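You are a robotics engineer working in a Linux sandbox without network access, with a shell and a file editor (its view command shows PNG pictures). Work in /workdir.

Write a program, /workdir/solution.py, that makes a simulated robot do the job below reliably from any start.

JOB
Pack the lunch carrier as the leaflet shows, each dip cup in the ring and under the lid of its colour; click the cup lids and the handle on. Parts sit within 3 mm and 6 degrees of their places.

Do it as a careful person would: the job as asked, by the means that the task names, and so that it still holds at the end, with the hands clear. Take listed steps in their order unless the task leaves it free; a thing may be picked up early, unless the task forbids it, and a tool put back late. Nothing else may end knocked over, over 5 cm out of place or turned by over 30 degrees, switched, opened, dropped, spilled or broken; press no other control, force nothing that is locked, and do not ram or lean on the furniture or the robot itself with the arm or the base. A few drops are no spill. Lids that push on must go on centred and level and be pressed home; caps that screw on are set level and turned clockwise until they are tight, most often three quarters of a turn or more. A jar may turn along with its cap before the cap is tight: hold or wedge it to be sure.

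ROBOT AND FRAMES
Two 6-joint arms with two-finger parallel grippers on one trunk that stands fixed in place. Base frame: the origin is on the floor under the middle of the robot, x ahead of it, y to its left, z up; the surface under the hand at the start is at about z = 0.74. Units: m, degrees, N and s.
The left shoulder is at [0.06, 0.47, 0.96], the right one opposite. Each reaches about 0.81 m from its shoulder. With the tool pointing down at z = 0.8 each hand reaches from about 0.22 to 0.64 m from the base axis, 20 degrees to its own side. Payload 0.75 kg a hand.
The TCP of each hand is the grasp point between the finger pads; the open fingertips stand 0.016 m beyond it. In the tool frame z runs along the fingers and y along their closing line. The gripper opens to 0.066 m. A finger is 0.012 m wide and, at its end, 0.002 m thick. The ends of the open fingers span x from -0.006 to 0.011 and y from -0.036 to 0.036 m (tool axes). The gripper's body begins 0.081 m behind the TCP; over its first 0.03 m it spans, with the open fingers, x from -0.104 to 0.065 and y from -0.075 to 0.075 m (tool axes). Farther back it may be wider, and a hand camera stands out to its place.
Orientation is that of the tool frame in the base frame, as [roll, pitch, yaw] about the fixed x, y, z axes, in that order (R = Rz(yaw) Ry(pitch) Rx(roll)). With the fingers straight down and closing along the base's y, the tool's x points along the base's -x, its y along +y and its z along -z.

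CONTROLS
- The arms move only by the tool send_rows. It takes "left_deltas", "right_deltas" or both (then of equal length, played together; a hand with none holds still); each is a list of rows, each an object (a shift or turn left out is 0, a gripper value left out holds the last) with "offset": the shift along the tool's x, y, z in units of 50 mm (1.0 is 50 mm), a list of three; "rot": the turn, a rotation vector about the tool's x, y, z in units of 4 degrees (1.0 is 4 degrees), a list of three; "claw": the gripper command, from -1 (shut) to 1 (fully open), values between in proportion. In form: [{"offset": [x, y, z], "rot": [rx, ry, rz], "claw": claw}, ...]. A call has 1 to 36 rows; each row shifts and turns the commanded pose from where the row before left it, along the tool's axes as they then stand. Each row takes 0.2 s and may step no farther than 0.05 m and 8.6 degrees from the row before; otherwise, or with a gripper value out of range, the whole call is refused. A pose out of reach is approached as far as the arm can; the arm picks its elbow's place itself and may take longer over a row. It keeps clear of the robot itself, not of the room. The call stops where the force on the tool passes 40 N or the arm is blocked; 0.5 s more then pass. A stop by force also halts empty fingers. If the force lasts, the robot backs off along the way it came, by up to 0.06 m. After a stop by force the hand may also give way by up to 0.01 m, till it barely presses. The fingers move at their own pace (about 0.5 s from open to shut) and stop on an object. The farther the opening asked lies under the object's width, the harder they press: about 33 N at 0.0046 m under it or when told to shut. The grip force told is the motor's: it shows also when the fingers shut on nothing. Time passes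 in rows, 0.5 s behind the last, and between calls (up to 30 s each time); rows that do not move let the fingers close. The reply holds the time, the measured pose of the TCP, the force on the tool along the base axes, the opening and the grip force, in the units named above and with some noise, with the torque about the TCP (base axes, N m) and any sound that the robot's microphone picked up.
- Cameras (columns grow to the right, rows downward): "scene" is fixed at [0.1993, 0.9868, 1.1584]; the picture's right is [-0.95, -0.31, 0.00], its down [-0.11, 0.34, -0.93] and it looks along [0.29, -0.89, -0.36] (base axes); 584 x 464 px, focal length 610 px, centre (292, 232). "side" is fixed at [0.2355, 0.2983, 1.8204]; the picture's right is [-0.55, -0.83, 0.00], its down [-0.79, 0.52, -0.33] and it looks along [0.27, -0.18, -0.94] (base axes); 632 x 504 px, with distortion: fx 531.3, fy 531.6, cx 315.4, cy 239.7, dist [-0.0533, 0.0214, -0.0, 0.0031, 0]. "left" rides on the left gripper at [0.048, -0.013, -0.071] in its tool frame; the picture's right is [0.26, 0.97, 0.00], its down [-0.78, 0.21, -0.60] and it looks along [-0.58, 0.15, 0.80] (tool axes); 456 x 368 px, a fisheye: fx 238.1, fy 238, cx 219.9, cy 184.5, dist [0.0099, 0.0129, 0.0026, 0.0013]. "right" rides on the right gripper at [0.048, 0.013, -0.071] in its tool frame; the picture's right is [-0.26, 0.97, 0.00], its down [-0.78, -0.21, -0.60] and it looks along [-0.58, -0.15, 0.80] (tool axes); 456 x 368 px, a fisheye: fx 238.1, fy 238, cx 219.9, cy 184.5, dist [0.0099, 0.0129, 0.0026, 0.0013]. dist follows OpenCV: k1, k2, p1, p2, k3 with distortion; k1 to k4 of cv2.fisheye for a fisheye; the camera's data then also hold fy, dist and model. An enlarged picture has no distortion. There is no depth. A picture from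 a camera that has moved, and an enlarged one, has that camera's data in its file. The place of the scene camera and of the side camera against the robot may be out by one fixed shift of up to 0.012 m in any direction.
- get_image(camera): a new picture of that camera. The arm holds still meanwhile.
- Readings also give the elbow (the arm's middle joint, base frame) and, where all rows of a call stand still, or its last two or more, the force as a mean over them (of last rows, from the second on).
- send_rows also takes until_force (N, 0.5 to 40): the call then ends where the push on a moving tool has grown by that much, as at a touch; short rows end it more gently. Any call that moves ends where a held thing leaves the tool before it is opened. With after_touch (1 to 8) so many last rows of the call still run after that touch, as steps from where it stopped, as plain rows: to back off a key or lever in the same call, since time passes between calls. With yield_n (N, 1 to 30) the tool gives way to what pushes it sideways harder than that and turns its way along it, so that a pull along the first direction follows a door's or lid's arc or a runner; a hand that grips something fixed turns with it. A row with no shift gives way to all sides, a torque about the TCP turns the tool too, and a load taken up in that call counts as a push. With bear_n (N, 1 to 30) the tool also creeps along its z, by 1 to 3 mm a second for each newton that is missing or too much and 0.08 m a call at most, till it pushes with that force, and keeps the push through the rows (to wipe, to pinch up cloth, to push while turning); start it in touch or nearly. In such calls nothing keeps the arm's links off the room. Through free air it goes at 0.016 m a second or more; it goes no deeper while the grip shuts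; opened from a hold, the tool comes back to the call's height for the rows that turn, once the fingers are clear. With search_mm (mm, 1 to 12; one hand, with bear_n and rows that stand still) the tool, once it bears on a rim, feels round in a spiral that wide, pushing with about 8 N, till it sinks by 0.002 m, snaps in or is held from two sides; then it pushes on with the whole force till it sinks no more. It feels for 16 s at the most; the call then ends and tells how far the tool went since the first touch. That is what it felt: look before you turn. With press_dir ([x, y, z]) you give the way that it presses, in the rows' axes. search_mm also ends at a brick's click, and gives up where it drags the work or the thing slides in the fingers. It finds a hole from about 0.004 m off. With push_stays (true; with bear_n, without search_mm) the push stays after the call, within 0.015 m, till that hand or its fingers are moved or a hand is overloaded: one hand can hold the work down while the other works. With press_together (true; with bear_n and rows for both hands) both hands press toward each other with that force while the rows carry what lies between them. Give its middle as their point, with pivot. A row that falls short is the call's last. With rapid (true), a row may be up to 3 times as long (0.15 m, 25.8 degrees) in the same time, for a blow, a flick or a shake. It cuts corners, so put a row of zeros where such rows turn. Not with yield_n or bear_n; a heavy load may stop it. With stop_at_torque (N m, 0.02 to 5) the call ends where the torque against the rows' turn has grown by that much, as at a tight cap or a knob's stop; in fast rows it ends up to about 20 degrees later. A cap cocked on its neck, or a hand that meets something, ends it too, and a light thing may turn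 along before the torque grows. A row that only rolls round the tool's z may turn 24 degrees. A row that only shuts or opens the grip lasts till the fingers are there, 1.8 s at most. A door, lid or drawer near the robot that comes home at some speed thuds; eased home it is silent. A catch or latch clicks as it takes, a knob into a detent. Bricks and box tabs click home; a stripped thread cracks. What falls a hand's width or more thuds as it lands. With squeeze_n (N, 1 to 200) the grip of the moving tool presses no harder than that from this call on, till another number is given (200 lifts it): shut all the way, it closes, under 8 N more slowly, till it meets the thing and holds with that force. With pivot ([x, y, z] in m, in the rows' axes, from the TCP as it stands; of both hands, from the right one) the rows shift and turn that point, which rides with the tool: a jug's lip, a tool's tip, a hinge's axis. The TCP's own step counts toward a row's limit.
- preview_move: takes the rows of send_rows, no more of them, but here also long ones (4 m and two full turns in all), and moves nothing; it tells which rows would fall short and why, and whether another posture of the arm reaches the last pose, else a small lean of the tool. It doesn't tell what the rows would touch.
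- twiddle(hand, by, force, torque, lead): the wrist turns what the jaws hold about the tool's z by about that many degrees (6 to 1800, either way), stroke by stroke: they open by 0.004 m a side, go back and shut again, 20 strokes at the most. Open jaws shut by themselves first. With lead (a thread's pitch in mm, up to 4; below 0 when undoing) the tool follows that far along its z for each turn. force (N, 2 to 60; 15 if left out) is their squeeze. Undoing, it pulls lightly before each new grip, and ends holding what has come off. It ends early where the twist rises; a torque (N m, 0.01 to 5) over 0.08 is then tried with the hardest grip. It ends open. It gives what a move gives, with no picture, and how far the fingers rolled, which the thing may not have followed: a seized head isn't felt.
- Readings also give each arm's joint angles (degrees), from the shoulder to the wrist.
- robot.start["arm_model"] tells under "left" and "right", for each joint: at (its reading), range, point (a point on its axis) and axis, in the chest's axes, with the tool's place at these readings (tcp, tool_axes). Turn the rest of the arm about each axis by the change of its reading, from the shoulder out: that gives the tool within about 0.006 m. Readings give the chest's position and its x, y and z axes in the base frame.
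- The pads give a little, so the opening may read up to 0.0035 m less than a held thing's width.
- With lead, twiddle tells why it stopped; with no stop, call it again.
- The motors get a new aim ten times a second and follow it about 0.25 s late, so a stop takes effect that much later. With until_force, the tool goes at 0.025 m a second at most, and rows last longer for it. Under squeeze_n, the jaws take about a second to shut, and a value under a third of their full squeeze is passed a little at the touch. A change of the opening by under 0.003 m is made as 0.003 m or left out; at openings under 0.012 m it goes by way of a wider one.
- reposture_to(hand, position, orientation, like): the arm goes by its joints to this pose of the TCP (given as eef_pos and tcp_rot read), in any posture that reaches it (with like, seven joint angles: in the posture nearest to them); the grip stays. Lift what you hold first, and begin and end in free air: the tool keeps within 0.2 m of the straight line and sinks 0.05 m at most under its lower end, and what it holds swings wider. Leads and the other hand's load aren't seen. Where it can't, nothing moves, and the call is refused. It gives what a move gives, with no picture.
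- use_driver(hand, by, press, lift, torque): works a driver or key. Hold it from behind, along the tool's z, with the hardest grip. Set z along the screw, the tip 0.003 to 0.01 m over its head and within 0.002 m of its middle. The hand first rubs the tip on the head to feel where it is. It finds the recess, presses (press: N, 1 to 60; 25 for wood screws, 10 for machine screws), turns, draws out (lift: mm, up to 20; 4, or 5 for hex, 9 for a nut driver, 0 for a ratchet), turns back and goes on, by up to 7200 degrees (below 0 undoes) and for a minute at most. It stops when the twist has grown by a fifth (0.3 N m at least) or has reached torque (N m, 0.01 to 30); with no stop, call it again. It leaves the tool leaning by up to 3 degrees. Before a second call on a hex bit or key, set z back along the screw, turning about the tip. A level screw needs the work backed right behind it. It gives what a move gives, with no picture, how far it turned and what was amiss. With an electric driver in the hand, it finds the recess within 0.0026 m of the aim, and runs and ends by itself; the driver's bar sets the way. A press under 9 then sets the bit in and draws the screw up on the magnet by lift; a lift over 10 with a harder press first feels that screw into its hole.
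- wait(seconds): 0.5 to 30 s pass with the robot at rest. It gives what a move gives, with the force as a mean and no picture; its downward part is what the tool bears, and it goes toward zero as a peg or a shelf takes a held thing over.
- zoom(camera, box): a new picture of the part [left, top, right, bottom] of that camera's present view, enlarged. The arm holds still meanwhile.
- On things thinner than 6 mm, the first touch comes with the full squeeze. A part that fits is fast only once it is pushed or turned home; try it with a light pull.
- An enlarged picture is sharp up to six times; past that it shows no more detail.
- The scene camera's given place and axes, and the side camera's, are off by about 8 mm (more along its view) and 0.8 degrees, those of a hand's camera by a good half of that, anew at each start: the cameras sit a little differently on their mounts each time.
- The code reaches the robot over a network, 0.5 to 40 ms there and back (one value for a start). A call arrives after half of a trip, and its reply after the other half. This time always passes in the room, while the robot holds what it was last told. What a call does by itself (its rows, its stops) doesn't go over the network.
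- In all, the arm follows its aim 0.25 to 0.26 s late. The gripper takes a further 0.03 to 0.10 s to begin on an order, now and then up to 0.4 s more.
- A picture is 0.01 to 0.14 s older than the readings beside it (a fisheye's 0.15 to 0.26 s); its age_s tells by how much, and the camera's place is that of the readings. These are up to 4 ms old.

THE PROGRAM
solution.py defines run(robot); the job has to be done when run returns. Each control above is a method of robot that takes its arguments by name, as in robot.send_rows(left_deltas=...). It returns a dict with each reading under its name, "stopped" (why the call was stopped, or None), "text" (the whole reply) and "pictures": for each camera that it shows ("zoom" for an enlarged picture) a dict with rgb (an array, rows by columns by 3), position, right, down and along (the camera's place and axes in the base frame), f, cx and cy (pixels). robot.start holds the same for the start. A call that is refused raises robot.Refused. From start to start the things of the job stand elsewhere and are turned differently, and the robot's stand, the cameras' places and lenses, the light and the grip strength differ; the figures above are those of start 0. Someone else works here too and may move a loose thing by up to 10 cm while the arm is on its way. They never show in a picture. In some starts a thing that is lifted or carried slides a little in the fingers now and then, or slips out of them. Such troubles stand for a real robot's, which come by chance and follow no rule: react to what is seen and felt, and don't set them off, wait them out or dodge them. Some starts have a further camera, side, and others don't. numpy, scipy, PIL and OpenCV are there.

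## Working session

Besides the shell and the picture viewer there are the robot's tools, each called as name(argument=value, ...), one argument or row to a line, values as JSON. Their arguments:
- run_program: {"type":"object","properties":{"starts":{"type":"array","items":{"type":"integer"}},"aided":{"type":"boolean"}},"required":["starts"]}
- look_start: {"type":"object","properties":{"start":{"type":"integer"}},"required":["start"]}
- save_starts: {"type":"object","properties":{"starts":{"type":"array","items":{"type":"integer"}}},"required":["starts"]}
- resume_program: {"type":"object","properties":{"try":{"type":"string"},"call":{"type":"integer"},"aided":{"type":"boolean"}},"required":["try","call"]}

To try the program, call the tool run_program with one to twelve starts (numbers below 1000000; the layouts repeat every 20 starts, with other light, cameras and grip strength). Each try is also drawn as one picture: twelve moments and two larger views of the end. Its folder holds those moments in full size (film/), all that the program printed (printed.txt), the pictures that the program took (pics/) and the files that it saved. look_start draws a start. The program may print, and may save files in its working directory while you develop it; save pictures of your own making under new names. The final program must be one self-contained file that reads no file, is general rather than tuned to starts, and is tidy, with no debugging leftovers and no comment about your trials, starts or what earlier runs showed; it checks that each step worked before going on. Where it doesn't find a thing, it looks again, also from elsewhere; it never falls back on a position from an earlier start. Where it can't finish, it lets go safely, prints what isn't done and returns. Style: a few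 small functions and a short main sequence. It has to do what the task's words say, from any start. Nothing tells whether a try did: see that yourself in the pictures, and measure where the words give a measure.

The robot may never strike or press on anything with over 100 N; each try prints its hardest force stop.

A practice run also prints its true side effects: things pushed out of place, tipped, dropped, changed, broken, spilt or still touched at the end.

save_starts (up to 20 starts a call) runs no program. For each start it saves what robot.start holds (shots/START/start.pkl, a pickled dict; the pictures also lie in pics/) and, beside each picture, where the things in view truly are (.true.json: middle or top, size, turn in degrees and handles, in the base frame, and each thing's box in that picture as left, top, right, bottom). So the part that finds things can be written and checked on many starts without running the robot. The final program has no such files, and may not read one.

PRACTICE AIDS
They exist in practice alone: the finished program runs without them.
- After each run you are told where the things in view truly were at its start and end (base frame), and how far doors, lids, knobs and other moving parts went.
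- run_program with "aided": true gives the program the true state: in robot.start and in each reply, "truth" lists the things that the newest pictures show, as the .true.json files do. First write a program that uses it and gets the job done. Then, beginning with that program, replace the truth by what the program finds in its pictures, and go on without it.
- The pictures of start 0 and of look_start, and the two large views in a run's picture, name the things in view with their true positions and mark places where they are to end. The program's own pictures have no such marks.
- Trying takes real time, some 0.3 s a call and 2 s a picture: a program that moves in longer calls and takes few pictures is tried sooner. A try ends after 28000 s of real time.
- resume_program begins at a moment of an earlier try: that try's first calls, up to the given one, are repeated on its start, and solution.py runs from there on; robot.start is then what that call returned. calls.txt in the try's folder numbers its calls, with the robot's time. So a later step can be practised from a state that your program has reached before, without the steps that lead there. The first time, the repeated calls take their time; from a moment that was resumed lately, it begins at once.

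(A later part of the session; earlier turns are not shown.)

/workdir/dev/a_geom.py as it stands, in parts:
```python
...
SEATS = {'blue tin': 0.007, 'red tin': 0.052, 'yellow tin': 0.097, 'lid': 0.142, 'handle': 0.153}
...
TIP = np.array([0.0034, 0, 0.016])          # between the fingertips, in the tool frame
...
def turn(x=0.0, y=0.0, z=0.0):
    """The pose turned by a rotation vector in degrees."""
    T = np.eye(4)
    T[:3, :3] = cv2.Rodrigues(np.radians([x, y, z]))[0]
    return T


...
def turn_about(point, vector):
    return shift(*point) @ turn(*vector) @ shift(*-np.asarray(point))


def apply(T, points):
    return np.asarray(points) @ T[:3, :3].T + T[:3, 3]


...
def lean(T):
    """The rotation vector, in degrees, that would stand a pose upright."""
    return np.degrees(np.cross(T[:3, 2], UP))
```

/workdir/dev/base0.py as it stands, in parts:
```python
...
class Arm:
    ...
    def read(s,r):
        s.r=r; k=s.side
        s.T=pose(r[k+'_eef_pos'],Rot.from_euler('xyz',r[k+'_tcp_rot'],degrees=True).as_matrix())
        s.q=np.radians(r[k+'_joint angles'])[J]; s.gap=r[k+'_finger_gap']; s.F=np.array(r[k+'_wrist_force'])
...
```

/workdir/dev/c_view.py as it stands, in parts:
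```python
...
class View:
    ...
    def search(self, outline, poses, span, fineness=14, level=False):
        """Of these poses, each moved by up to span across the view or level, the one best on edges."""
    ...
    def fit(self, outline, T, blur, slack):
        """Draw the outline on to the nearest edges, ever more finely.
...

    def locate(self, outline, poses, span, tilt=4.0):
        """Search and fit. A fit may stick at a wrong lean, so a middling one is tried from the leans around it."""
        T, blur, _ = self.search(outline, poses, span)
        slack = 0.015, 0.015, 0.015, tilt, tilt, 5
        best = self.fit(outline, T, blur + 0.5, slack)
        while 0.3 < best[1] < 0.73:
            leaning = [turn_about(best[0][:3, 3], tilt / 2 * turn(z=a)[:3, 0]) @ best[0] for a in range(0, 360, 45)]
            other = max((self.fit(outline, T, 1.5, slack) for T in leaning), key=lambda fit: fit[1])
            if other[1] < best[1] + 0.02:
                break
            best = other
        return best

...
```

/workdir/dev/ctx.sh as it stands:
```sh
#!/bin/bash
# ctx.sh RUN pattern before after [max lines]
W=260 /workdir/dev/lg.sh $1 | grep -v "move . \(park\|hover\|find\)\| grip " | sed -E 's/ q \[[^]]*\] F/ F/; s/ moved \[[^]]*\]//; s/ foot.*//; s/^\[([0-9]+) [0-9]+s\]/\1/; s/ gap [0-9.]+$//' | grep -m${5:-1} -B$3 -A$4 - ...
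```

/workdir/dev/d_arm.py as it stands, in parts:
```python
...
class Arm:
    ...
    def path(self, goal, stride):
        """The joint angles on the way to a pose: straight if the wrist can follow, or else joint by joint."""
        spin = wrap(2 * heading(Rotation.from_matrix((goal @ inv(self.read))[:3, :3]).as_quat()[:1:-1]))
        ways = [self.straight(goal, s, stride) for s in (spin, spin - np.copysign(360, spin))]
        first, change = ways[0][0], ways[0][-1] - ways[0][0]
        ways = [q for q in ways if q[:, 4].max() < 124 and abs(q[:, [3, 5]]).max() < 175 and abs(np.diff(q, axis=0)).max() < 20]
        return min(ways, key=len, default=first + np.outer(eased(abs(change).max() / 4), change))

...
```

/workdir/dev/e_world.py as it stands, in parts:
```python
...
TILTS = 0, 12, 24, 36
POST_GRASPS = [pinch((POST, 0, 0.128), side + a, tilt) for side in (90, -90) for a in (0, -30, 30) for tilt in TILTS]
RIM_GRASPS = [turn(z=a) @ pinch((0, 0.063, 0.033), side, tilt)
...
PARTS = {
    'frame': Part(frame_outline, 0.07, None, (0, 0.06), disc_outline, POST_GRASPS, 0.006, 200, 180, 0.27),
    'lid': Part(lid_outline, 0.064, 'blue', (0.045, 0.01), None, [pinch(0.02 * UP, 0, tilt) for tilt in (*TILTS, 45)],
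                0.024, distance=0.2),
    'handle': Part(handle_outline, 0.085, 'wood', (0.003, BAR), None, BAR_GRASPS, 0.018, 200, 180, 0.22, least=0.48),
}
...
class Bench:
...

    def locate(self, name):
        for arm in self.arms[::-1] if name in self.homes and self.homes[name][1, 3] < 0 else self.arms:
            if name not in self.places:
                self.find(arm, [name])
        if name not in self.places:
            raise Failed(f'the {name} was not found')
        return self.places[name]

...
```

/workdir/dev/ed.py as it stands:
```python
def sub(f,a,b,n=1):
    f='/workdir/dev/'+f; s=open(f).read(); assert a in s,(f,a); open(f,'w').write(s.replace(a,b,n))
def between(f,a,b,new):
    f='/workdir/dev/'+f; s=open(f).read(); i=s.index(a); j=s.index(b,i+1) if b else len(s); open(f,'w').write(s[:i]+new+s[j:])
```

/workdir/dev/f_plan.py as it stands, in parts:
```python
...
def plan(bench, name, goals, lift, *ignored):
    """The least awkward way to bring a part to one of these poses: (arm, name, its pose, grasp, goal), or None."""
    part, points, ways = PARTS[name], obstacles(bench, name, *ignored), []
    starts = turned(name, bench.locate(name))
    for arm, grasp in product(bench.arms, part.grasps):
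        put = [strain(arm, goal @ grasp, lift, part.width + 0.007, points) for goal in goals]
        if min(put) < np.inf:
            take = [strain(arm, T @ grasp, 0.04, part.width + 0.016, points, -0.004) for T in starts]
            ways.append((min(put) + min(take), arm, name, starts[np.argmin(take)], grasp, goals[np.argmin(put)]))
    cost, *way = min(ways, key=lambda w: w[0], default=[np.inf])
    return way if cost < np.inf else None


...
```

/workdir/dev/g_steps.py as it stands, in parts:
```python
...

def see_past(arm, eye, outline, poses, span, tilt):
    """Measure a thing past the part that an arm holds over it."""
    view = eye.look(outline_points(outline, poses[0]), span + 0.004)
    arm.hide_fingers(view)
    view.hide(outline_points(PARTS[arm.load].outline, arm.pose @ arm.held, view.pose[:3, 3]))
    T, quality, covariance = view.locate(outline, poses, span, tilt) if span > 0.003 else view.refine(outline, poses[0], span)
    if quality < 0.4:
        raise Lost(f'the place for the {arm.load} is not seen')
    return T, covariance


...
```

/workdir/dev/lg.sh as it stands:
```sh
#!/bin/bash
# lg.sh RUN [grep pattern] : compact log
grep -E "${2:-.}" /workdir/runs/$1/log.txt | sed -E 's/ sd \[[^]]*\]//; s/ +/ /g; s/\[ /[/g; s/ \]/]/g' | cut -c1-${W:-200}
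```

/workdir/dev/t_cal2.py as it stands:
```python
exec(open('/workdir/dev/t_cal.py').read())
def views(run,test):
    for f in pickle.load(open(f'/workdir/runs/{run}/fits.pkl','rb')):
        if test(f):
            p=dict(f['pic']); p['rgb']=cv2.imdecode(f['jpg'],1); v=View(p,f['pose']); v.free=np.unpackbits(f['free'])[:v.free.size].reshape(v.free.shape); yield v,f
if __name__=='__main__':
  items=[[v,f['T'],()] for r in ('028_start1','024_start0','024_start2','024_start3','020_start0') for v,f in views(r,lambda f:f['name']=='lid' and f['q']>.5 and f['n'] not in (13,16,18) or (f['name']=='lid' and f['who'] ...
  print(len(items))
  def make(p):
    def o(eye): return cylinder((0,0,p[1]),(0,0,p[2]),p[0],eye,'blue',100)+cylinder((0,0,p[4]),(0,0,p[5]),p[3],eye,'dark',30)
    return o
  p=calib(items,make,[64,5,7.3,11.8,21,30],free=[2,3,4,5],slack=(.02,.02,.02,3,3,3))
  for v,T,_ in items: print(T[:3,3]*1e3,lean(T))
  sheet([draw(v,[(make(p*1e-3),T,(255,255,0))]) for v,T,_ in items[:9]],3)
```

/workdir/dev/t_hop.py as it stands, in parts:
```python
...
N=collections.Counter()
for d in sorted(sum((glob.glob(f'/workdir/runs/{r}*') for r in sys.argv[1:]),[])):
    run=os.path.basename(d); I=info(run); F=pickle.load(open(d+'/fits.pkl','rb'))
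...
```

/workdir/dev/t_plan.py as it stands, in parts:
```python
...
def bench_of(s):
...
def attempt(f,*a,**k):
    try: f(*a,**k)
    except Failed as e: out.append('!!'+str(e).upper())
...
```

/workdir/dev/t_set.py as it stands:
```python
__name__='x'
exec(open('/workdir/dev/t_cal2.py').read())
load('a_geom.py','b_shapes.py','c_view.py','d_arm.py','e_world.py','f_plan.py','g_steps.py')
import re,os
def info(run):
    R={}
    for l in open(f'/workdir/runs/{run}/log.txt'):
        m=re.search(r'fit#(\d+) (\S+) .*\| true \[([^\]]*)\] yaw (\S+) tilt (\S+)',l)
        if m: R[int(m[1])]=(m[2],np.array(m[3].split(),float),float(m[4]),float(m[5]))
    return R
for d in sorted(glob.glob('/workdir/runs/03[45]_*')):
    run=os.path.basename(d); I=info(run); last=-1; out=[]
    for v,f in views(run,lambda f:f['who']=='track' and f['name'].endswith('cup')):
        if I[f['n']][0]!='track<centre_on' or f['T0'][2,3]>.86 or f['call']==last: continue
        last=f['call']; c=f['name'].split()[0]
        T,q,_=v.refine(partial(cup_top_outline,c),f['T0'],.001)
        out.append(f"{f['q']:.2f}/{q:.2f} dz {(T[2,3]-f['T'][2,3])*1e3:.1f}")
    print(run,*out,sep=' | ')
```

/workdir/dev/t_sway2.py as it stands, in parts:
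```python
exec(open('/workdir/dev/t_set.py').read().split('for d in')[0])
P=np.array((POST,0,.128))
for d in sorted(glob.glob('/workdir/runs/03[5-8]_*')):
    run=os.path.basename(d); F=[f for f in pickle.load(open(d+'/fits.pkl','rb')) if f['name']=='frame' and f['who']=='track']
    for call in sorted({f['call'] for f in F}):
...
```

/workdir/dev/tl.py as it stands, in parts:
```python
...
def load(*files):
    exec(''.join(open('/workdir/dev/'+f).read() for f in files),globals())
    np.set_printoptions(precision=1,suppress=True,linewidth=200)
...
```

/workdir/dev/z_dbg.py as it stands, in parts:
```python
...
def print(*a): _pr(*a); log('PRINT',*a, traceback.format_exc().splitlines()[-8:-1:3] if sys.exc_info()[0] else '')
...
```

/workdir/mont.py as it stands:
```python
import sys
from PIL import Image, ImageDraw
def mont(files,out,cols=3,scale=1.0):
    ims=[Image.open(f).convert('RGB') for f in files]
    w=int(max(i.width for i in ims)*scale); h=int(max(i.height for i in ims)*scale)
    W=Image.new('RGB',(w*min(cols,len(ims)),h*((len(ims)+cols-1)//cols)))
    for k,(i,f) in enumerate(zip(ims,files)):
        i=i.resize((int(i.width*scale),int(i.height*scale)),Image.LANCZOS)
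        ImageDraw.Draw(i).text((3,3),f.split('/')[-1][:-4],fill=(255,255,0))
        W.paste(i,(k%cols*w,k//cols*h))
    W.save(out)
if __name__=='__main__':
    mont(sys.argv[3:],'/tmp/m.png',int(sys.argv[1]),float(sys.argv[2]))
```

```bash
cd /workdir/dev; cat > t_loc3.py <<'E'
exec(open('/workdir/dev/t_set.py').read().split('for d in')[0])
import collections
def hop(v,o,best,slack,tilt,blur):
    while 0.3 < best[1] < 0.73:
        leaning = [turn_about(best[0][:3, 3], tilt / 2 * turn(z=a)[:3, 0]) @ best[0] for a in range(0, 360, 45)]
        other = max((v.fit(o, T, blur, slack) for T in leaning), key=lambda fit: fit[1])
        if other[1] < best[1] + 0.02: break
        best = other
    return best
N=collections.Counter()
for d in sorted(sum((glob.glob(f'/workdir/runs/{r}*') for r in sys.argv[1:]),[])):
    run=os.path.basename(d); I=info(run); F=pickle.load(open(d+'/fits.pkl','rb')); k=0
    for v,f in views(run,lambda f:(f['name']=='frame' and f['who'] in('examine','see_past')) or (f['who']=='examine' and f['name'].endswith('tin'))):
        if f['n'] not in I or norm(f['T'][:2,3]*1e3-I[f['n']][1][:2])>20: continue
        k+=1
        if k>22: break
        o=PARTS[f['name']].outline; span=.006 if 'scan' in I[f['n']][0] else .02; poses=[f['T0']]
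        if f['who']=='see_past':
            name=[g for g in F if g['n']<f['n'] and g['who']=='track'][-1]['name']; o=partial(stack_outline,list(SEATS)[:list(SEATS).index(name)]); poses=[f['T0']@turn(z=a) for a in (0,-3,3,-6,6)]; span=.025
        slack=(.015,.015,.015,4,4,5)
        T,blur,_=v.search(o,poses,span); a=v.fit(o,T,blur+.5,slack); A=hop(v,o,a,slack,4,1.5)
        u=v.fit(o,T,blur+.5,(.015,.015,.015,.2,.2,5)); b=v.fit(o,u[0],.5,slack); C=max(a,b,key=lambda r:r[1]); B=hop(v,o,C,slack,4,1.5); D=hop(v,o,C,slack,4,.7)
        qs=np.array([a[1],A[1],C[1],B[1],D[1]]); N['n']+=1
        for name,q in zip('aACBD',qs): N[name]+=q<qs.max()-.02
        if np.ptp(qs)>.02: print(run[2:],f['n'],I[f['n']][0],f['name'],*[f'{r[1]:.2f} {lean(r[0])[:2]}' for r in (a,A,C,B,D)],flush=True)
print(N)
E
export OMP_NUM_THREADS=1; (python t_loc3.py 038 037_start2[0-3] > /tmp/a.txt &  python t_loc3.py 036 037_start2[4-7] > /tmp/b.txt; wait); cat /tmp/a.txt /tmp/b.txt | sed -E 's/ +/ /g; s/\[ /[/g'
```

```text
7_start21 12 examine<scan red tin 0.54 [-0.2 0.1] 0.65 [-0.1 0.2] 0.54 [-0.2 0.1] 0.65 [-0.1 0.2] 0.65 [-0.1 0.2]
7_start21 49 examine<set_down frame 0.60 [-2.7 -6.2] 0.60 [-2.7 -6.2] 0.73 [-0.2 -1. ] 0.73 [-0.2 -1. ] 0.73 [-0.2 -1. ]
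7_start22 43 examine<set_down frame 0.59 [-0.4 1.9] 0.71 [0.1 -0.6] 0.60 [0.1 -0.2] 0.71 [0.1 -0.6] 0.71 [0.1 -0.6]
7_start22 44 examine<scan frame 0.74 [0.6 0.3] 0.74 [0.6 0.3] 0.76 [-0. -0.] 0.76 [-0. -0.] 0.76 [-0. -0.]
8_start24 34 examine<pick_up frame 0.63 [-2.4 -1.4] 0.63 [-2.4 -1.4] 0.76 [0.2 -0. ] 0.76 [0.2 -0. ] 0.76 [0.2 -0. ]
8_start24 37 examine<pick_up frame 0.56 [-0.7 -0.6] 0.75 [2.1 1.3] 0.69 [1.7 1. ] 0.75 [2.1 1.3] 0.75 [2.1 1.3]
8_start24 39 examine<pick_up frame 0.60 [-0.2 -0.3] 0.76 [2.1 1.2] 0.60 [-0.2 -0.3] 0.76 [2.1 1.2] 0.76 [2.1 1.2]
8_start25 5 examine<scan frame 0.73 [-1.5 -1.2] 0.73 [-1.5 -1.2] 0.80 [0.4 0.2] 0.80 [0.4 0.2] 0.80 [0.4 0.2]
8_start25 44 examine<set_down frame 0.70 [-0.5 -1. ] 0.74 [-0.2 -0.4] 0.74 [-0.1 -0.1] 0.74 [-0.1 -0.1] 0.74 [-0.1 -0.1]
8_start29 2 examine<scan frame 0.54 [2. 5.2] 0.76 [-0.2 -0.1] 0.76 [-0.2 -0.1] 0.76 [-0.2 -0.1] 0.76 [-0.2 -0.1]
8_start29 43 examine<pick_up frame 0.57 [-0.7 -3.8] 0.57 [-0.7 -3.8] 0.70 [-0.1 0.1] 0.70 [-0.1 0.1] 0.70 [-0.1 0.1]
8_start29 45 examine<pick_up frame 0.58 [-0.6 -3.8] 0.58 [-0.6 -3.8] 0.70 [-0. 0.1] 0.70 [-0. 0.1] 0.70 [-0. 0.1]
8_start29 47 examine<pick_up frame 0.56 [-0.6 -3.3] 0.56 [-0.6 -3.3] 0.70 [-0.1 0.1] 0.70 [-0.1 0.1] 0.70 [-0.1 0.1]
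8_start29 49 examine<pick_up frame 0.57 [-0.6 -3.8] 0.57 [-0.6 -3.8] 0.69 [-0. 0.1] 0.69 [-0. 0.1] 0.69 [-0. 0.1]
8_start29 51 examine<pick_up frame 0.58 [-0.6 -3.8] 0.58 [-0.6 -3.8] 0.70 [-0.1 0.1] 0.70 [-0.1 0.1] 0.70 [-0.1 0.1]
8_start29 53 examine<pick_up frame 0.57 [-0.6 -3.7] 0.57 [-0.6 -3.7] 0.69 [-0. 0.1] 0.69 [-0. 0.1] 0.69 [-0. 0.1]
8_start29 55 examine<pick_up frame 0.58 [-0.6 -3.8] 0.58 [-0.6 -3.8] 0.70 [-0.1 0. ] 0.70 [-0.1 0. ] 0.70 [-0.1 0. ]
8_start29 57 examine<pick_up frame 0.58 [-0.6 -3.8] 0.58 [-0.6 -3.8] 0.69 [-0.1 0. ] 0.69 [-0.1 0. ] 0.69 [-0.1 0. ]
8_start33 44 examine<set_down frame 0.52 [-2.5 0.5] 0.72 [-0.3 -1.1] 0.73 [-0.2 -0.7] 0.73 [-0.2 -0.7] 0.73 [-0.2 -0.7]
Counter({'n': 206, 'a': np.int64(19), 'A': np.int64(12), 'C': np.int64(4), 'B': np.int64(0), 'D': np.int64(0)})
6_start14 6 examine<scan frame 0.51 [0.9 3.6] 0.76 [-0.3 -0.4] 0.54 [-0.7 -1.2] 0.76 [-0.4 -0.5] 0.54 [-0.7 -1.2]
6_start17 13 examine<scan frame 0.57 [2.4 1.6] 0.75 [0.7 0.2] 0.57 [2.4 1.6] 0.75 [0.7 0.2] 0.75 [0.8 0.2]
6_start19 12 examine<scan frame 0.47 [-0.9 0.6] 0.75 [-0. -0.1] 0.47 [-0.9 0.6] 0.75 [-0. -0.1] 0.75 [-0. -0.1]
6_start28 19 examine<scan yellow tin 0.29 [3.7 1.2] 0.29 [3.7 1.2] 0.38 [4.7 -2.5] 0.55 [6.3 -5.8] 0.55 [6.2 -5.2]
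7_start24 4 examine<scan blue tin 0.64 [-0.3 -0.2] 0.75 [-0.4 -0.2] 0.64 [-0.3 -0.2] 0.75 [-0.3 -0.2] 0.75 [-0.4 -0.2]
7_start24 35 examine<pick_up frame 0.70 [-1.9 -1.4] 0.70 [-1.9 -1.4] 0.76 [0.3 -0.2] 0.76 [0.3 -0.2] 0.76 [0.3 -0.2]
7_start24 38 examine<pick_up frame 0.61 [-1. -0.9] 0.75 [1.8 1. ] 0.64 [-0.3 -0.4] 0.75 [1.8 1. ] 0.73 [1.2 0.6]
7_start24 40 examine<pick_up frame 0.58 [-1.1 -0.9] 0.75 [1.6 1. ] 0.73 [1.3 0.7] 0.73 [1.3 0.7] 0.73 [1.3 0.7]
7_start24 42 examine<pick_up frame 0.60 [-1. -0.9] 0.76 [1.7 1. ] 0.75 [1.6 1. ] 0.75 [1.6 1. ] 0.75 [1.6 1. ]
7_start24 44 examine<pick_up frame 0.64 [-0.7 -0.7] 0.74 [1.3 0.7] 0.65 [-0.1 -0.2] 0.76 [1.7 1. ] 0.76 [1.7 1. ]
7_start24 47 examine<pick_up frame 0.59 [-0.3 -0.2] 0.76 [2. 1.4] 0.59 [-0.3 -0.2] 0.76 [2. 1.4] 0.76 [2. 1.4]
7_start24 49 examine<pick_up frame 0.60 [-0.1 -0.1] 0.77 [2. 1.3] 0.60 [-0. -0.1] 0.77 [2. 1.3] 0.77 [2. 1.3]
7_start24 51 examine<pick_up frame 0.59 [-0.2 -0.2] 0.75 [2. 1.3] 0.59 [-0.2 -0.2] 0.75 [2. 1.3] 0.75 [2. 1.3]
7_start25 6 examine<scan frame 0.74 [-1.6 -1.2] 0.74 [-1.6 -1.2] 0.80 [0.4 0.1] 0.80 [0.4 0.1] 0.80 [0.4 0.1]
7_start25 48 examine<set_down frame 0.68 [-1.7 -3.5] 0.68 [-1.7 -3.5] 0.71 [-0.8 -1.4] 0.71 [-0.8 -1.4] 0.71 [-0.8 -1.4]
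Counter({'n': 210, 'a': np.int64(15), 'C': np.int64(11), 'A': np.int64(5), 'D': np.int64(3), 'B': np.int64(1)})
```

```bash
cd /workdir/dev; python - <<'E'
from ed import *
between('c_view.py',"    def locate(self","        while 0.3 < best[1]",'''    def locate(self, outline, poses, span, tilt=4.0):
        """Search and fit. A fit may stick at a wrong lean, so it is also tried from other leans."""
        T, blur, _ = self.search(outline, poses, span)
        slack = 0.015, 0.015, 0.015, tilt, tilt, 5
        unleaned = self.fit(outline, T, blur + 0.5, (*slack[:3], 0.2, 0.2, 5))[0]
        best = max(self.fit(outline, T, blur + 0.5, slack), self.fit(outline, unleaned, 0.5, slack), key=lambda fit: fit[1])
''')
sub('e_world.py',"for a in (0, -30, 30) for tilt in TILTS]","for a in (0, -15, 15, -30, 30) for tilt in TILTS]")
sub('f_plan.py',"""            ways.append((min(put) + min(take), arm,""","""            lever = abs(np.cross(grasp[:3, 1], apply(grasp, TIP))[2])       # by which its weight twists it in the fingers
            ways.append((min(put) + min(take) + 600 * lever, arm,""")
E
cat t_plan.py; export OMP_NUM_THREADS=1; python - <<'E'
exec(open('/workdir/dev/t_set.py').read().split('for d in')[0].replace("__name__='x'","__name__='x'"))
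for n,p in PARTS.items():
    if p.grasps: print(n,sorted({round(abs(np.cross(g[:3,1],apply(g,TIP))[2])*1e3,1) for g in p.grasps}))
E
```

```text
import sys; sys.path.insert(0,'/workdir/dev')
exec(open('/workdir/dev/tl.py').read()); load('a_geom.py','b_shapes.py','c_view.py','d_arm.py','e_world.py','f_plan.py','g_steps.py')
from lay import layout as truth
TRUE={'left tray':'rice and adobo tray','right tray':'carrier lid tray','frame':'carrier frame','lid':'carrier lid','handle':'carrier handle','blue tin':'blue rice tin','red tin':'red adobo tin','yellow tin':'yellow dip tin',**{c+' cup':c+' dip cup' for c in COLOURS},**{c+' cap':c+' cup lid' for c in COLOURS}}
class R: pass
def bench_of(s):
    r=R(); r.start=pickle.load(open(f'/workdir/shots/{s}/start.pkl','rb')); b=Bench(r); D=truth(s)
    for n,t in TRUE.items():
        if t not in D: D[t]={**D['carrier lid tray']}; D[t]['centre']=np.add(D[t]['centre'],(0,.57,0))
        t=D[t]; T=shift(*t['centre'][:2],t['foot_top_z'][0])@turn(z=t['yaw'])
        if 'tray' in n: T=shift(*T[:3,3])
        if n=='handle' and t['tilt']>45: T=T@shift(y=-.022)@LYING
        b.places[n]=T
    return b
def tl_(T): return np.degrees(np.arccos(np.clip(-T[2,2],-1,1)))
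def pick_up(b,arm,name,st,g):
    b.last=(arm,name,st,g); p=obstacles(b,name); del b.places[name]
    out.append(f"{name[0]+name.split()[-1][:3]}:{arm.side[0].upper()}{tl_(st@g):.0f}({clearance(st@g,PARTS[name].width+.016,p)*1e3:.0f})")
def set_down(b,arm,goal):
    _,name,st,g=b.last; out[-1]+=f'->{goal[0,3]:.2f},{goal[1,3]:.2f}({clearance(goal@g,PARTS[name].width+.007,obstacles(b))*1e3:.0f})'; b.places[name]=goal
def bring(b,name,goals,lift,*ign,watch=False):
    arm,goal=fetch(b,name,goals,lift,*ign); g=b.last[3]; out[-1]+=f'{tl_(goal@g):.0f}({clearance(goal@g,PARTS[name].width+.007,obstacles(b,*ign))*1e3:.0f})'; b.places[name]=goal
    if watch:
        hand=np.concatenate([apply(T,HAND_POINTS) for T in (shift(z=lift)@goal@g,goal@g)]); T=lookout(b.other(arm),apply(b.places['frame'],.15*UP),hand)
        out[-1]+=f'w{clearance(T,OPEN,hand)*1e3:.0f}'
facing_out=lambda T:[T@turn(z=a) for a in (0,-12,12,-24,24)]
LID_SEAT,HANDLE_SEAT=SEATS['lid'],SEATS['handle']
def attempt(f,*a,**k):
    try: f(*a,**k)
    except Failed as e: out.append('!!'+str(e).upper())
if __name__=='__main__':
  for s in map(int,sys.argv[1:]):
    t0=time.time(); b=bench_of(s); out=[]; attempt(place_frame,b,'frame'); print(s,*out); out=[]; F=b.places['frame']
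    for n in list(SEATS)[:3]: attempt(bring,b,n,turned(n,F@shift(z=SEATS[n])),POST_TOP-SEATS[n]-.0334+.05,watch=True)
    print('   ',*out); keep=dict(b.places)
    for flip in 0,180:
        out=[]; b.places=dict(keep)
        for c,a in zip(COLOURS,(210,90,330)): b.places[c+' ring']=F@turn(z=a+flip)@shift(RING_CIRCLE,0,.104)
        for c in COLOURS: attempt(bring,b,c+' cup',facing_out(b.places[c+' ring']),.075,c+' ring')
        for c in COLOURS: attempt(bring,b,c+' cap',facing_out(b.places[c+' ring']@shift(z=CAP_SEAT)),.065,c+' ring',c+' cup')
        print('   ',*out)
    out=[]; attempt(bring,b,'lid',turned('lid',F@shift(z=LID_SEAT)),.06,watch=True); attempt(bring,b,'handle',turned('handle',F@shift(z=HANDLE_SEAT)),.06,watch=True)
    print('   ',*out,f'{time.time()-t0:.0f}s',flush=True)
frame [np.float64(0.0), np.float64(19.7), np.float64(38.0)]
lid [np.float64(0.0)]
handle [np.float64(0.0)]
blue tin [np.float64(0.0)]
red tin [np.float64(0.0)]
yellow tin [np.float64(0.0)]
red cup [np.float64(0.0)]
red cap [np.float64(0.0)]
yellow cup [np.float64(0.0)]
yellow cap [np.float64(0.0)]
green cup [np.float64(0.0)]
green cap [np.float64(0.0)]
```

```bash
cd /workdir/dev; export OMP_NUM_THREADS=1; cat > /tmp/p1.py <<'E'
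__name__='x'
exec(open('/workdir/dev/t_plan.py').read())
for s in range(20):
    b=bench_of(s); out=[]; attempt(place_frame,b,'frame'); g=b.last[3] if hasattr(b,'last') else None
    print(s,out[-1:],g is not None and round(abs(np.cross(g[:3,1],apply(g,TIP))[2])*1e3))
E
python /tmp/p1.py; ./ctx.sh 038_start31 PRINT 7 12 1; ./ctx.sh 038_start33 PRINT 32 2 1
```

```text
Still running in the background as job /tmp/bash_jobs.1000/cc6ec6ba6686 (pid 9961).
```

```bash
cat /tmp/bash_jobs.1000/cc6ec6ba6686/stdout /tmp/bash_jobs.1000/cc6ec6ba6686/stderr; top -bn1 | head -12
```

```text
top - 19:56:17 up 12:15,  0 users,  load average: 1.00, 1.02, 0.79
Tasks: 83 total, 2 running, 81 sleep, 0 d-sleep, 0 stopped, 0 zombie
%Cpu(s): 51.2 us,  0.0 sy,  0.0 ni, 48.8 id,  0.0 wa,  0.0 hi,  0.0 si,  0.0 st 
MiB Mem :   3984.7 total,   3397.2 free,    468.4 used,    370.0 buff/cache     
MiB Swap:      0.0 total,      0.0 free,      0.0 used.   3516.3 avail Mem 

  PID USER      PR  NI    VIRT    RES    SHR S  %CPU  %MEM     TIME+ COMMAND
 9964 agent     20   0  461036 152080  48852 R  98.8   3.7   9:50.31 python3.13
    1 root      10 -10   66312  13972   9960 S   0.0   0.3   2:57.33 process_a+
    2 root      20   0       0      0      0 S   0.0   0.0   0:00.01 kthreadd
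    3 root      20   0       0      0      0 S   0.0   0.0   0:00.00 pool_work+
    4 root       0 -20       0      0      0 I   0.0   0.0   0:00.00 kworker/R+
```

```bash
cat /tmp/bash_jobs.1000/cc6ec6ba6686/stdout /tmp/bash_jobs.1000/cc6ec6ba6686/stderr
```

```text
0 ['ffra:L0(105)->0.40,0.13(69)'] 0
1 ['ffra:L0(118)->0.31,0.08(45)'] 0
2 ['ffra:L0(86)->0.40,0.12(69)'] 0
3 ['ffra:L0(85)->0.31,0.07(45)'] 0
4 ['ffra:L0(75)->0.35,0.07(45)'] 0
5 ['ffra:L0(131)->0.40,0.07(69)'] 0
6 ['ffra:L0(115)->0.31,0.01(45)'] 0
7 ['ffra:L0(119)->0.35,0.07(45)'] 0
8 ['ffra:L0(84)->0.31,0.12(45)'] 0
9 ['ffra:L0(140)->0.35,0.12(45)'] 0
10 ['ffra:L0(115)->0.35,0.17(45)'] 0
11 ['ffra:L0(103)->0.31,0.17(45)'] 0
12 ['ffra:L36(96)->0.40,0.07(69)'] 0
13 ['ffra:L0(106)->0.35,0.12(45)'] 0
14 ['ffra:L0(115)->0.34,0.12(45)'] 0
15 ['ffra:L0(85)->0.31,0.07(45)'] 0
16 ['ffra:L0(115)->0.40,0.07(69)'] 0
17 ['ffra:L0(98)->0.31,0.07(45)'] 0
18 ['ffra:L0(97)->0.31,0.02(45)'] 0
19 ['ffra:L0(113)->0.31,0.17(45)'] 0
273 move l let_go to [356. 234.6 935.3] miss [0.7 -1.3 1.3] 0.3deg F [-0.3 0.5 -8.2]
274 fit#75 confirm<confirm yellow tin q 0.69 [312.4 196.9 839.5] yaw 3.1 lean [-0.1 0.1] | true [317. 187. 862.] yaw -177.0 tilt 0
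274 CONFIRM yellow tin [0.1 -0.1 0.7] [0.1 -0.1 0.6] proud 0.9
276 STEP 5 seat_cup ['red cup'] cpu 85
279 fit#76 examine<find_rings yellow tin q 0.70 [314.9 186.1 836.9] yaw 2.8 lean [-1. -0.3] | true [317. 187. 862.] yaw -177.0 tilt 0
280 fit#77 find_rings<centre_on red ring q 0.80 [346.1 202.7 844.] yaw 32.8 lean [-0. 0.2] 
280 fit#78 find_rings<centre_on yellow ring q 0.75 [319.6 149.7 843.7] yaw -85.2 lean [0.1 0.1] 
280 PRINT Trouble: the green ring was not found. [' arm, goal = centre_on(bench, name, ring_outline, ring_outline, 0)', ' find_rings(bench)', " raise 
281 plan red cup 0.1s left start [512.1 376. 744.] yaw -15.0 lean [-0. 0.] axis [0.21, 0.0, -0.98] goal [344.1 202.5 844.2] yaw 32.8 lean [-0. -0.] cl
285 fit#79 examine<pick_up red cup q 0.86 [515.2 378. 742.8] yaw -15.0 lean [-0.1 1.8] | true [514. 378. 757.] yaw 176.0 tilt 0
286 move l pick_up to [504.4 380.6 822.1] miss [2.4 -1.2 1.9] 0.2deg F [-11.2 1.2 2.7]
288 fit#80 pick_up<fetch red cup q 0.85 [514.8 378.2 743.6] yaw -15.0 lean [-0.1 0.2] | true [514. 378. 757.] yaw 176.0 tilt 0
289 move l pick_up to [509.5 379.4 798.3] miss [-0.7 0.8 -2.5] 0.6deg F [0.6 0.4 4.7]
290 move l pick_up to [514.6 378.1 773.9] miss [2.9 -0.7 1.4] 0.6deg F [-9.9 2.5 4.3]
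292 move l pick_up to [519.6 376.6 815.4] miss [-0.7 0.3 -8.1] 0.8deg F [-0.8 0.8 -7.3]
293 move l centre_on to [518.9 376.9 1020.] miss [-0.3 1. -4.1] 0.7deg F [0.3 1.2 -8.1]
294 move l centre_on to [348.6 205.2 1020.] miss [-2.2 -0.5 3.5] 0.6deg F [-8.2 9. -5.4]
295 move l centre_on to [348.6 205.2 946.1] miss [-1.6 -1.1 -0.8] 0.2deg F [0.5 -1. 5.4]
296 fit#81 track<centre_on red cup q 0.79 [342.5 201.2 913.3] yaw 32.7 lean [-0.8 1.4] | true [344. 203. 927.] yaw -136.0 tilt 0
297 fit#82 see_past<centre_on red ring q 0.85 [344.8 204.3 843.1] yaw 32.8 lean [0. 0.] 
20 fit#10 examine<scan frame q 0.79 [436.1 113. 740.3] yaw 0.5 lean [0.1 0.1] | true [437. 110. 824.] yaw 0.0 tilt 0
21 fit#11 examine<scan yellow cup q 0.86 [357.1 306. 740.5] yaw -0.0 lean [0.4 -0.2] | true [359. 303. 757.] yaw -171.0 tilt 0
22 fit#12 examine<scan yellow cup q 0.27 [424.6 -37.6 752.7] yaw -0.0 lean [0.8 -1.7] | true [359. 303. 757.] yaw -171.0 tilt 0
25 fit#13 examine<scan red tin q 0.71 [558.2 481.4 744.5] yaw 90.0 lean [0.4 -0.4] | true [560. 480. 769.] yaw -90.0 tilt 0
28 fit#14 examine<scan yellow cup q 0.81 [360.7 311.2 742.1] yaw -0.0 lean [0.4 -0.2] | true [359. 303. 757.] yaw -171.0 tilt 0
33 fit#15 examine<scan right tray q 0.80 [492.8 -172.9 743.7] yaw 2.5 lean [5.2 0.9] | true [480. -140. 748.] yaw -90.0 tilt 0
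36 fit#16 examine<scan lid q 0.77 [568.6 -103.2 738.4] yaw -0.0 lean [0.6 -0.8] | true [560. -90. 759.] yaw -90.0 tilt 0
37 fit#17 examine<scan handle q 0.66 [368.1 -267.5 754.] yaw 179.3 lean [57.3 -0.7] | true [362. -224. 755.] yaw 180.0 tilt 91
38 fit#18 examine<scan yellow tin q 0.75 [405.8 -107.7 742.2] yaw 89.8 lean [0.3 -0.7] | true [400. -95. 769.] yaw -90.0 tilt 0
39 fit#19 examine<scan yellow cap q 0.73 [556.8 -252.4 738.5] yaw 0.0 lean [0.1 -0.2] | true [545. -238. 749.] yaw -90.0 tilt 0
40 fit#20 examine<scan green cap q 0.72 [636.3 -238.9 737.4] yaw 0.0 lean [0. 0.5] | true [622. -224. 749.] yaw 51.0 tilt 0
40 STEP 1 place_frame ['frame'] cpu 19
40 plan yellow cap 0.2s None
40 plan yellow cap 0.3s right start [553.1 -250. 744.] yaw -75.0 lean [0. -0.] axis [0.0, 0.0, -1.0] goal [310. 41.5 740.] yaw -75.0 lean [0. 0.] clea
44 fit#21 examine<pick_up yellow cap q 0.70 [548.3 -243. 743.9] yaw -74.8 lean [4.4 -2.1] | true [545. -238. 749.] yaw -90.0 tilt 0
45 move r pick_up to [550.1 -244.4 811.8] miss [-0.9 -1.7 -0.9] 0.2deg F [3.6 0.9 3.9]
47 fit#22 pick_up<fetch yellow cap q 0.65 [547.4 -244. 743.] yaw -74.9 lean [0.1 0.1] | true [545. -238. 749.] yaw -90.0 tilt 0
48 move r pick_up to [548.3 -247.2 786.] miss [0.9 -0.1 -0.5] 0.2deg F [2. 0.8 3.6]
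49 move r pick_up to [548.3 -247.3 761.] miss [-1. 1. -0.3] 0.5deg F [-0.9 0.2 3.7]
51 move r pick_up to [547. -246.4 799.8] miss [-1.7 -0.6 -8.8] 0.7deg F [6. 4.1 -6.2]
52 move r set_down to [524.4 -256.6 1020.] miss [-1.1 1.7 -11.5] 1.2deg F [-8.4 -4.2 -6.]
53 move r set_down to [286.2 -8.7 1020.] miss [-2.8 -1. 5.1] 0.5deg F [-5.7 -16.3 -6.5]
54 move r set_down to [309.6 39. 801.8] miss [0.8 2.6 1.8] 0.7deg F [-8.8 -17. 1.7]
55 fit#23 track<set_down yellow cap q 0.68 [309.8 43.9 785.7] yaw -74.8 lean [1.1 0.8] | true [301. 57. 796.] yaw -90.0 tilt 1
56 move r set_down to [309.8 36.6 774.8] miss [0.3 -2.3 -0.9] 0.4deg F [0.8 3.3 3.6]
57 move r set_down to [309.8 36.6 754.8] miss [-1.5 -1.8 -1.3] 0.5deg F [-7.5 -13.5 5.]
59 move r let_go to [308.6 35.8 803.3] miss [-1.4 -2.6 -7.3] 1.1deg F [2.5 5.2 -5.6]
60 fit#24 examine<set_down yellow cap q 0.65 [308.1 36.6 735.7] yaw -75.0 lean [3.3 0.9] | true [299. 51. 745.] yaw -90.0 tilt 0
60 plan yellow cap 0.3s left start [307.7 38. 735.7] yaw -105.0 lean [0. 0.] axis [0.0, 0.0, -1.0] goal [520. 341.5 744.] yaw 75.0 lean [0. 0.] clear 
66 fit#25 examine<pick_up yellow cap q 0.71 [301.4 56.9 741.5] yaw -104.9 lean [1.7 -1.9] | true [314. 51. 745.] yaw -90.0 tilt 0
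67 move l pick_up to [301.4 54.4 809.4] miss [-1. 0.2 -7.6] 0.9deg F [6.9 -13.9 -4.1]
69 fit#26 pick_up<fetch yellow cap q 0.16 [302.4 57.3 741.8] yaw -104.9 lean [-0. 0.] | true [350. 53. 745.] yaw -91.0 tilt 0
69 PRINT Trouble: the yellow cap has moved. [' set_down(bench, *fetch(bench, name, [T for spot in spots for T in turned(name, spot)], 0.035))', ' pick
71 move l let_go to [300.3 54.6 851.7] miss [0.7 -1.7 -1.5] 0.2deg F [0.1 0.1 -7.2]
76 fit#27 examine<scan yellow cap q 0.75 [350.1 55. 735.] yaw 0.0 lean [0.7 0.3] | true [350. 53. 745.] yaw -91.0 tilt 0
```

```bash
cd /workdir; grep -n "find_rings" runs/038_start31/log.txt | cut -c1-150; python mont.py 2 1 runs/038_start31/f0076.jpg runs/038_start31/f0078.jpg; cd dev; ./ctx.sh 038_start33 "lid does not" 28 2 1
```

```text
296:[279 452s]   fit#76 examine<find_rings yellow tin q 0.70 [314.9 186.1 836.9] yaw 2.8 lean [-1.  -0.3] moved [  2.4 -10.8  -2.6] sd [0.2 0.3 0.3] |
297:[280 452s]   fit#77 find_rings<centre_on red ring q 0.80 [346.1 202.7 844. ] yaw 32.8 lean [-0.   0.2] moved [ 2.   0.1 -0.2] sd [0.3 0.1 0.7] 
298:[280 452s]   fit#78 find_rings<centre_on yellow ring q 0.75 [319.6 149.7 843.7] yaw -85.2 lean [0.1 0.1] moved [ 1.  -1.  -0.5] sd [0.2 0.4 1.1] 
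299:[280 452s] PRINT Trouble: the green ring was not found. ['    arm, goal = centre_on(bench, name, ring_outline, ring_outline, 0)', '    find_rings(
366:[339 532s]   fit#97 examine<find_rings yellow tin q 0.74 [316.5 184.1 836.7] yaw 2.9 lean [0.5 0.5] moved [ 0.8 -0.2 -0.5] sd [0.2 0.3 0.2] | true
367:[340 532s]   fit#98 find_rings<centre_on red ring q 0.53 [344.9 202.7 843.6] yaw 30.9 lean [0.  0.2] moved [0.3 0.5 0. ] sd [0.3 0.1 0.9] 
368:[340 532s]   fit#99 find_rings<centre_on yellow ring q 0.50 [318.1 149.7 842.5] yaw -85.1 lean [0.1 0.1] moved [-0.5 -1.7 -1.1] sd [0.2 0.3 1. ] 
369:[340 532s]   fit#100 find_rings<centre_on green ring q 0.82 [285.7 199.7 842.8] yaw 154.9 lean [-0. -0.] moved [ 0.6  0.5 -0.8] sd [0.1 0.1 0.7] 
504 move r lower_on to [555.7 -92.6 1020.] miss [-4.3 2.2 -13.2] 1.5deg F [-8.9 -6.3 -6.7]
505 move r lower_on to [354.6 103.4 1020.] miss [0.9 -0.6 3.6] 0.7deg F [-7.8 -15.8 -4.5]
506 move r lower_on to [354.6 103.4 969.7] miss [-1.5 -0.8 -4.] 0.8deg F [3.9 6.1 2.6]
508 move l watch to [332.4 269.7 1020.] miss [-0.5 -0.4 0.5] 0.2deg F [-7.3 6.1 -3.6]
509 move l watch to [332.4 269.7 988.4] miss [-1. 0. -2.] 0.2deg F [1.2 -0.5 5.5]
510 fit#146 track<watch lid q 0.68 [350.5 115.2 941.2] yaw 70.2 lean [-0.7 0.6] | true [351. 113. 957.] yaw -50.0 tilt 1
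511 fit#147 see_past<watch frame q 0.60 [357.9 106.5 739.9] yaw -169.8 lean [-0.2 0.3] | true [358. 104. 824.] yaw 10.0 tilt 0
512 fit#148 track<watch lid q 0.66 [350.3 115.2 941.7] yaw 70.2 lean [-0.6 0.3] | true [351. 113. 957.] yaw -50.0 tilt 1
513 move r descend to [360.2 93.6 939.3] miss [0.2 1.8 5.1] 0.8deg F [1. 2.7 3.1]
514 fit#149 track<descend lid q 0.71 [358.4 108.3 922.3] yaw 70.6 lean [-0.6 0.2] | true [359. 106. 938.] yaw -50.0 tilt 1
514 MISS lid h 33 [2.6 -0.3 7.2] [0. -0.7 0.4]
515 move r descend to [359.2 93.3 918.3] miss [1.4 0.6 2.4] 0.1deg F [1.2 2.2 3.1]
516 fit#150 track<descend lid q 0.70 [358.8 107.5 898.5] yaw 70.3 lean [0.1 -0.1] | true [359. 105. 914.] yaw -50.0 tilt 1
516 MISS lid h 14 [2. -1. 2.3] [0. 0.1 0.1]
517 move r steer to [360.6 93.9 934.8] miss [0.5 2.3 -0.5] 0.5deg F [-2.3 -4.4 -6.7]
518 move r descend to [359. 92.3 918.4] miss [0.9 1.7 0.4] 0.2deg F [8.2 13.9 -0.4]
519 fit#151 track<descend lid q 0.71 [358.4 107.2 896.7] yaw 70.1 lean [0.1 -0.1] | true [359. 105. 912.] yaw -50.0 tilt 1
519 MISS lid h 14 [1.5 -0.7 0.5] [0. 0.1 -0.1]
520 move r steer to [359.8 94.1 932.9] miss [0.8 0.8 -3.6] 0.5deg F [-0.4 -1.8 -7.8]
521 move r descend to [358.7 92.8 918.3] miss [-0. -0.1 -3.5] 0.5deg F [9.3 16.4 -1.5]
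522 fit#152 track<descend lid q 0.72 [357.3 106. 892.9] yaw 70.6 lean [0.2 0.1] | true [358. 104. 908.] yaw -50.0 tilt 0
522 MISS lid h 14 [0. -0.1 -3.3] [-0.2 0.2 0.4]
523 move r lower_on to [358.5 92.6 907.1] miss [-0.2 1.2 -0.] 0.5deg F [-1.6 -1.6 4.6]
525 fit#153 track<lower_on lid q 0.71 [355.9 108.6 884.1] yaw 70.4 lean [-2.9 -1.1] | true [357. 106. 900.] yaw -50.0 tilt 4
526 move r lower_on to [358.5 92.6 904.1] miss [-0.7 1.7 1.7] 0.6deg F [9.3 17. 5.1]
528 fit#154 track<lower_on lid q 0.70 [354.3 106.3 885.2] yaw 70.5 lean [-3.3 -1.6] | true [355. 103. 901.] yaw -50.0 tilt 5
529 move r lower_on to [358.5 92.6 902.1] miss [-0.3 2.9 4.4] 0.9deg F [-8.4 -13.1 1.3]
531 fit#155 track<lower_on lid q 0.59 [357. 112. 884.7] yaw 70.5 lean [-6.5 -1.6] | true [358. 108. 900.] yaw -49.0 tilt 8
531 PRINT Trouble: the lid does not slip into place. [' step(bench, *arguments)', ' settle(arm, eye, goal, 0.005)', " raise Failed(f'the {arm.load} do
533 move l let_go to [331.4 269.8 1032.6] miss [-0.1 -0.1 0.1] 0.1deg F [-0.3 -1.2 -5.3]
536 move r recover to [358.7 97.2 1020.] miss [-0.8 -0.4 -4.7] 0.4deg F [-8.9 -15.9 -6.1]
```

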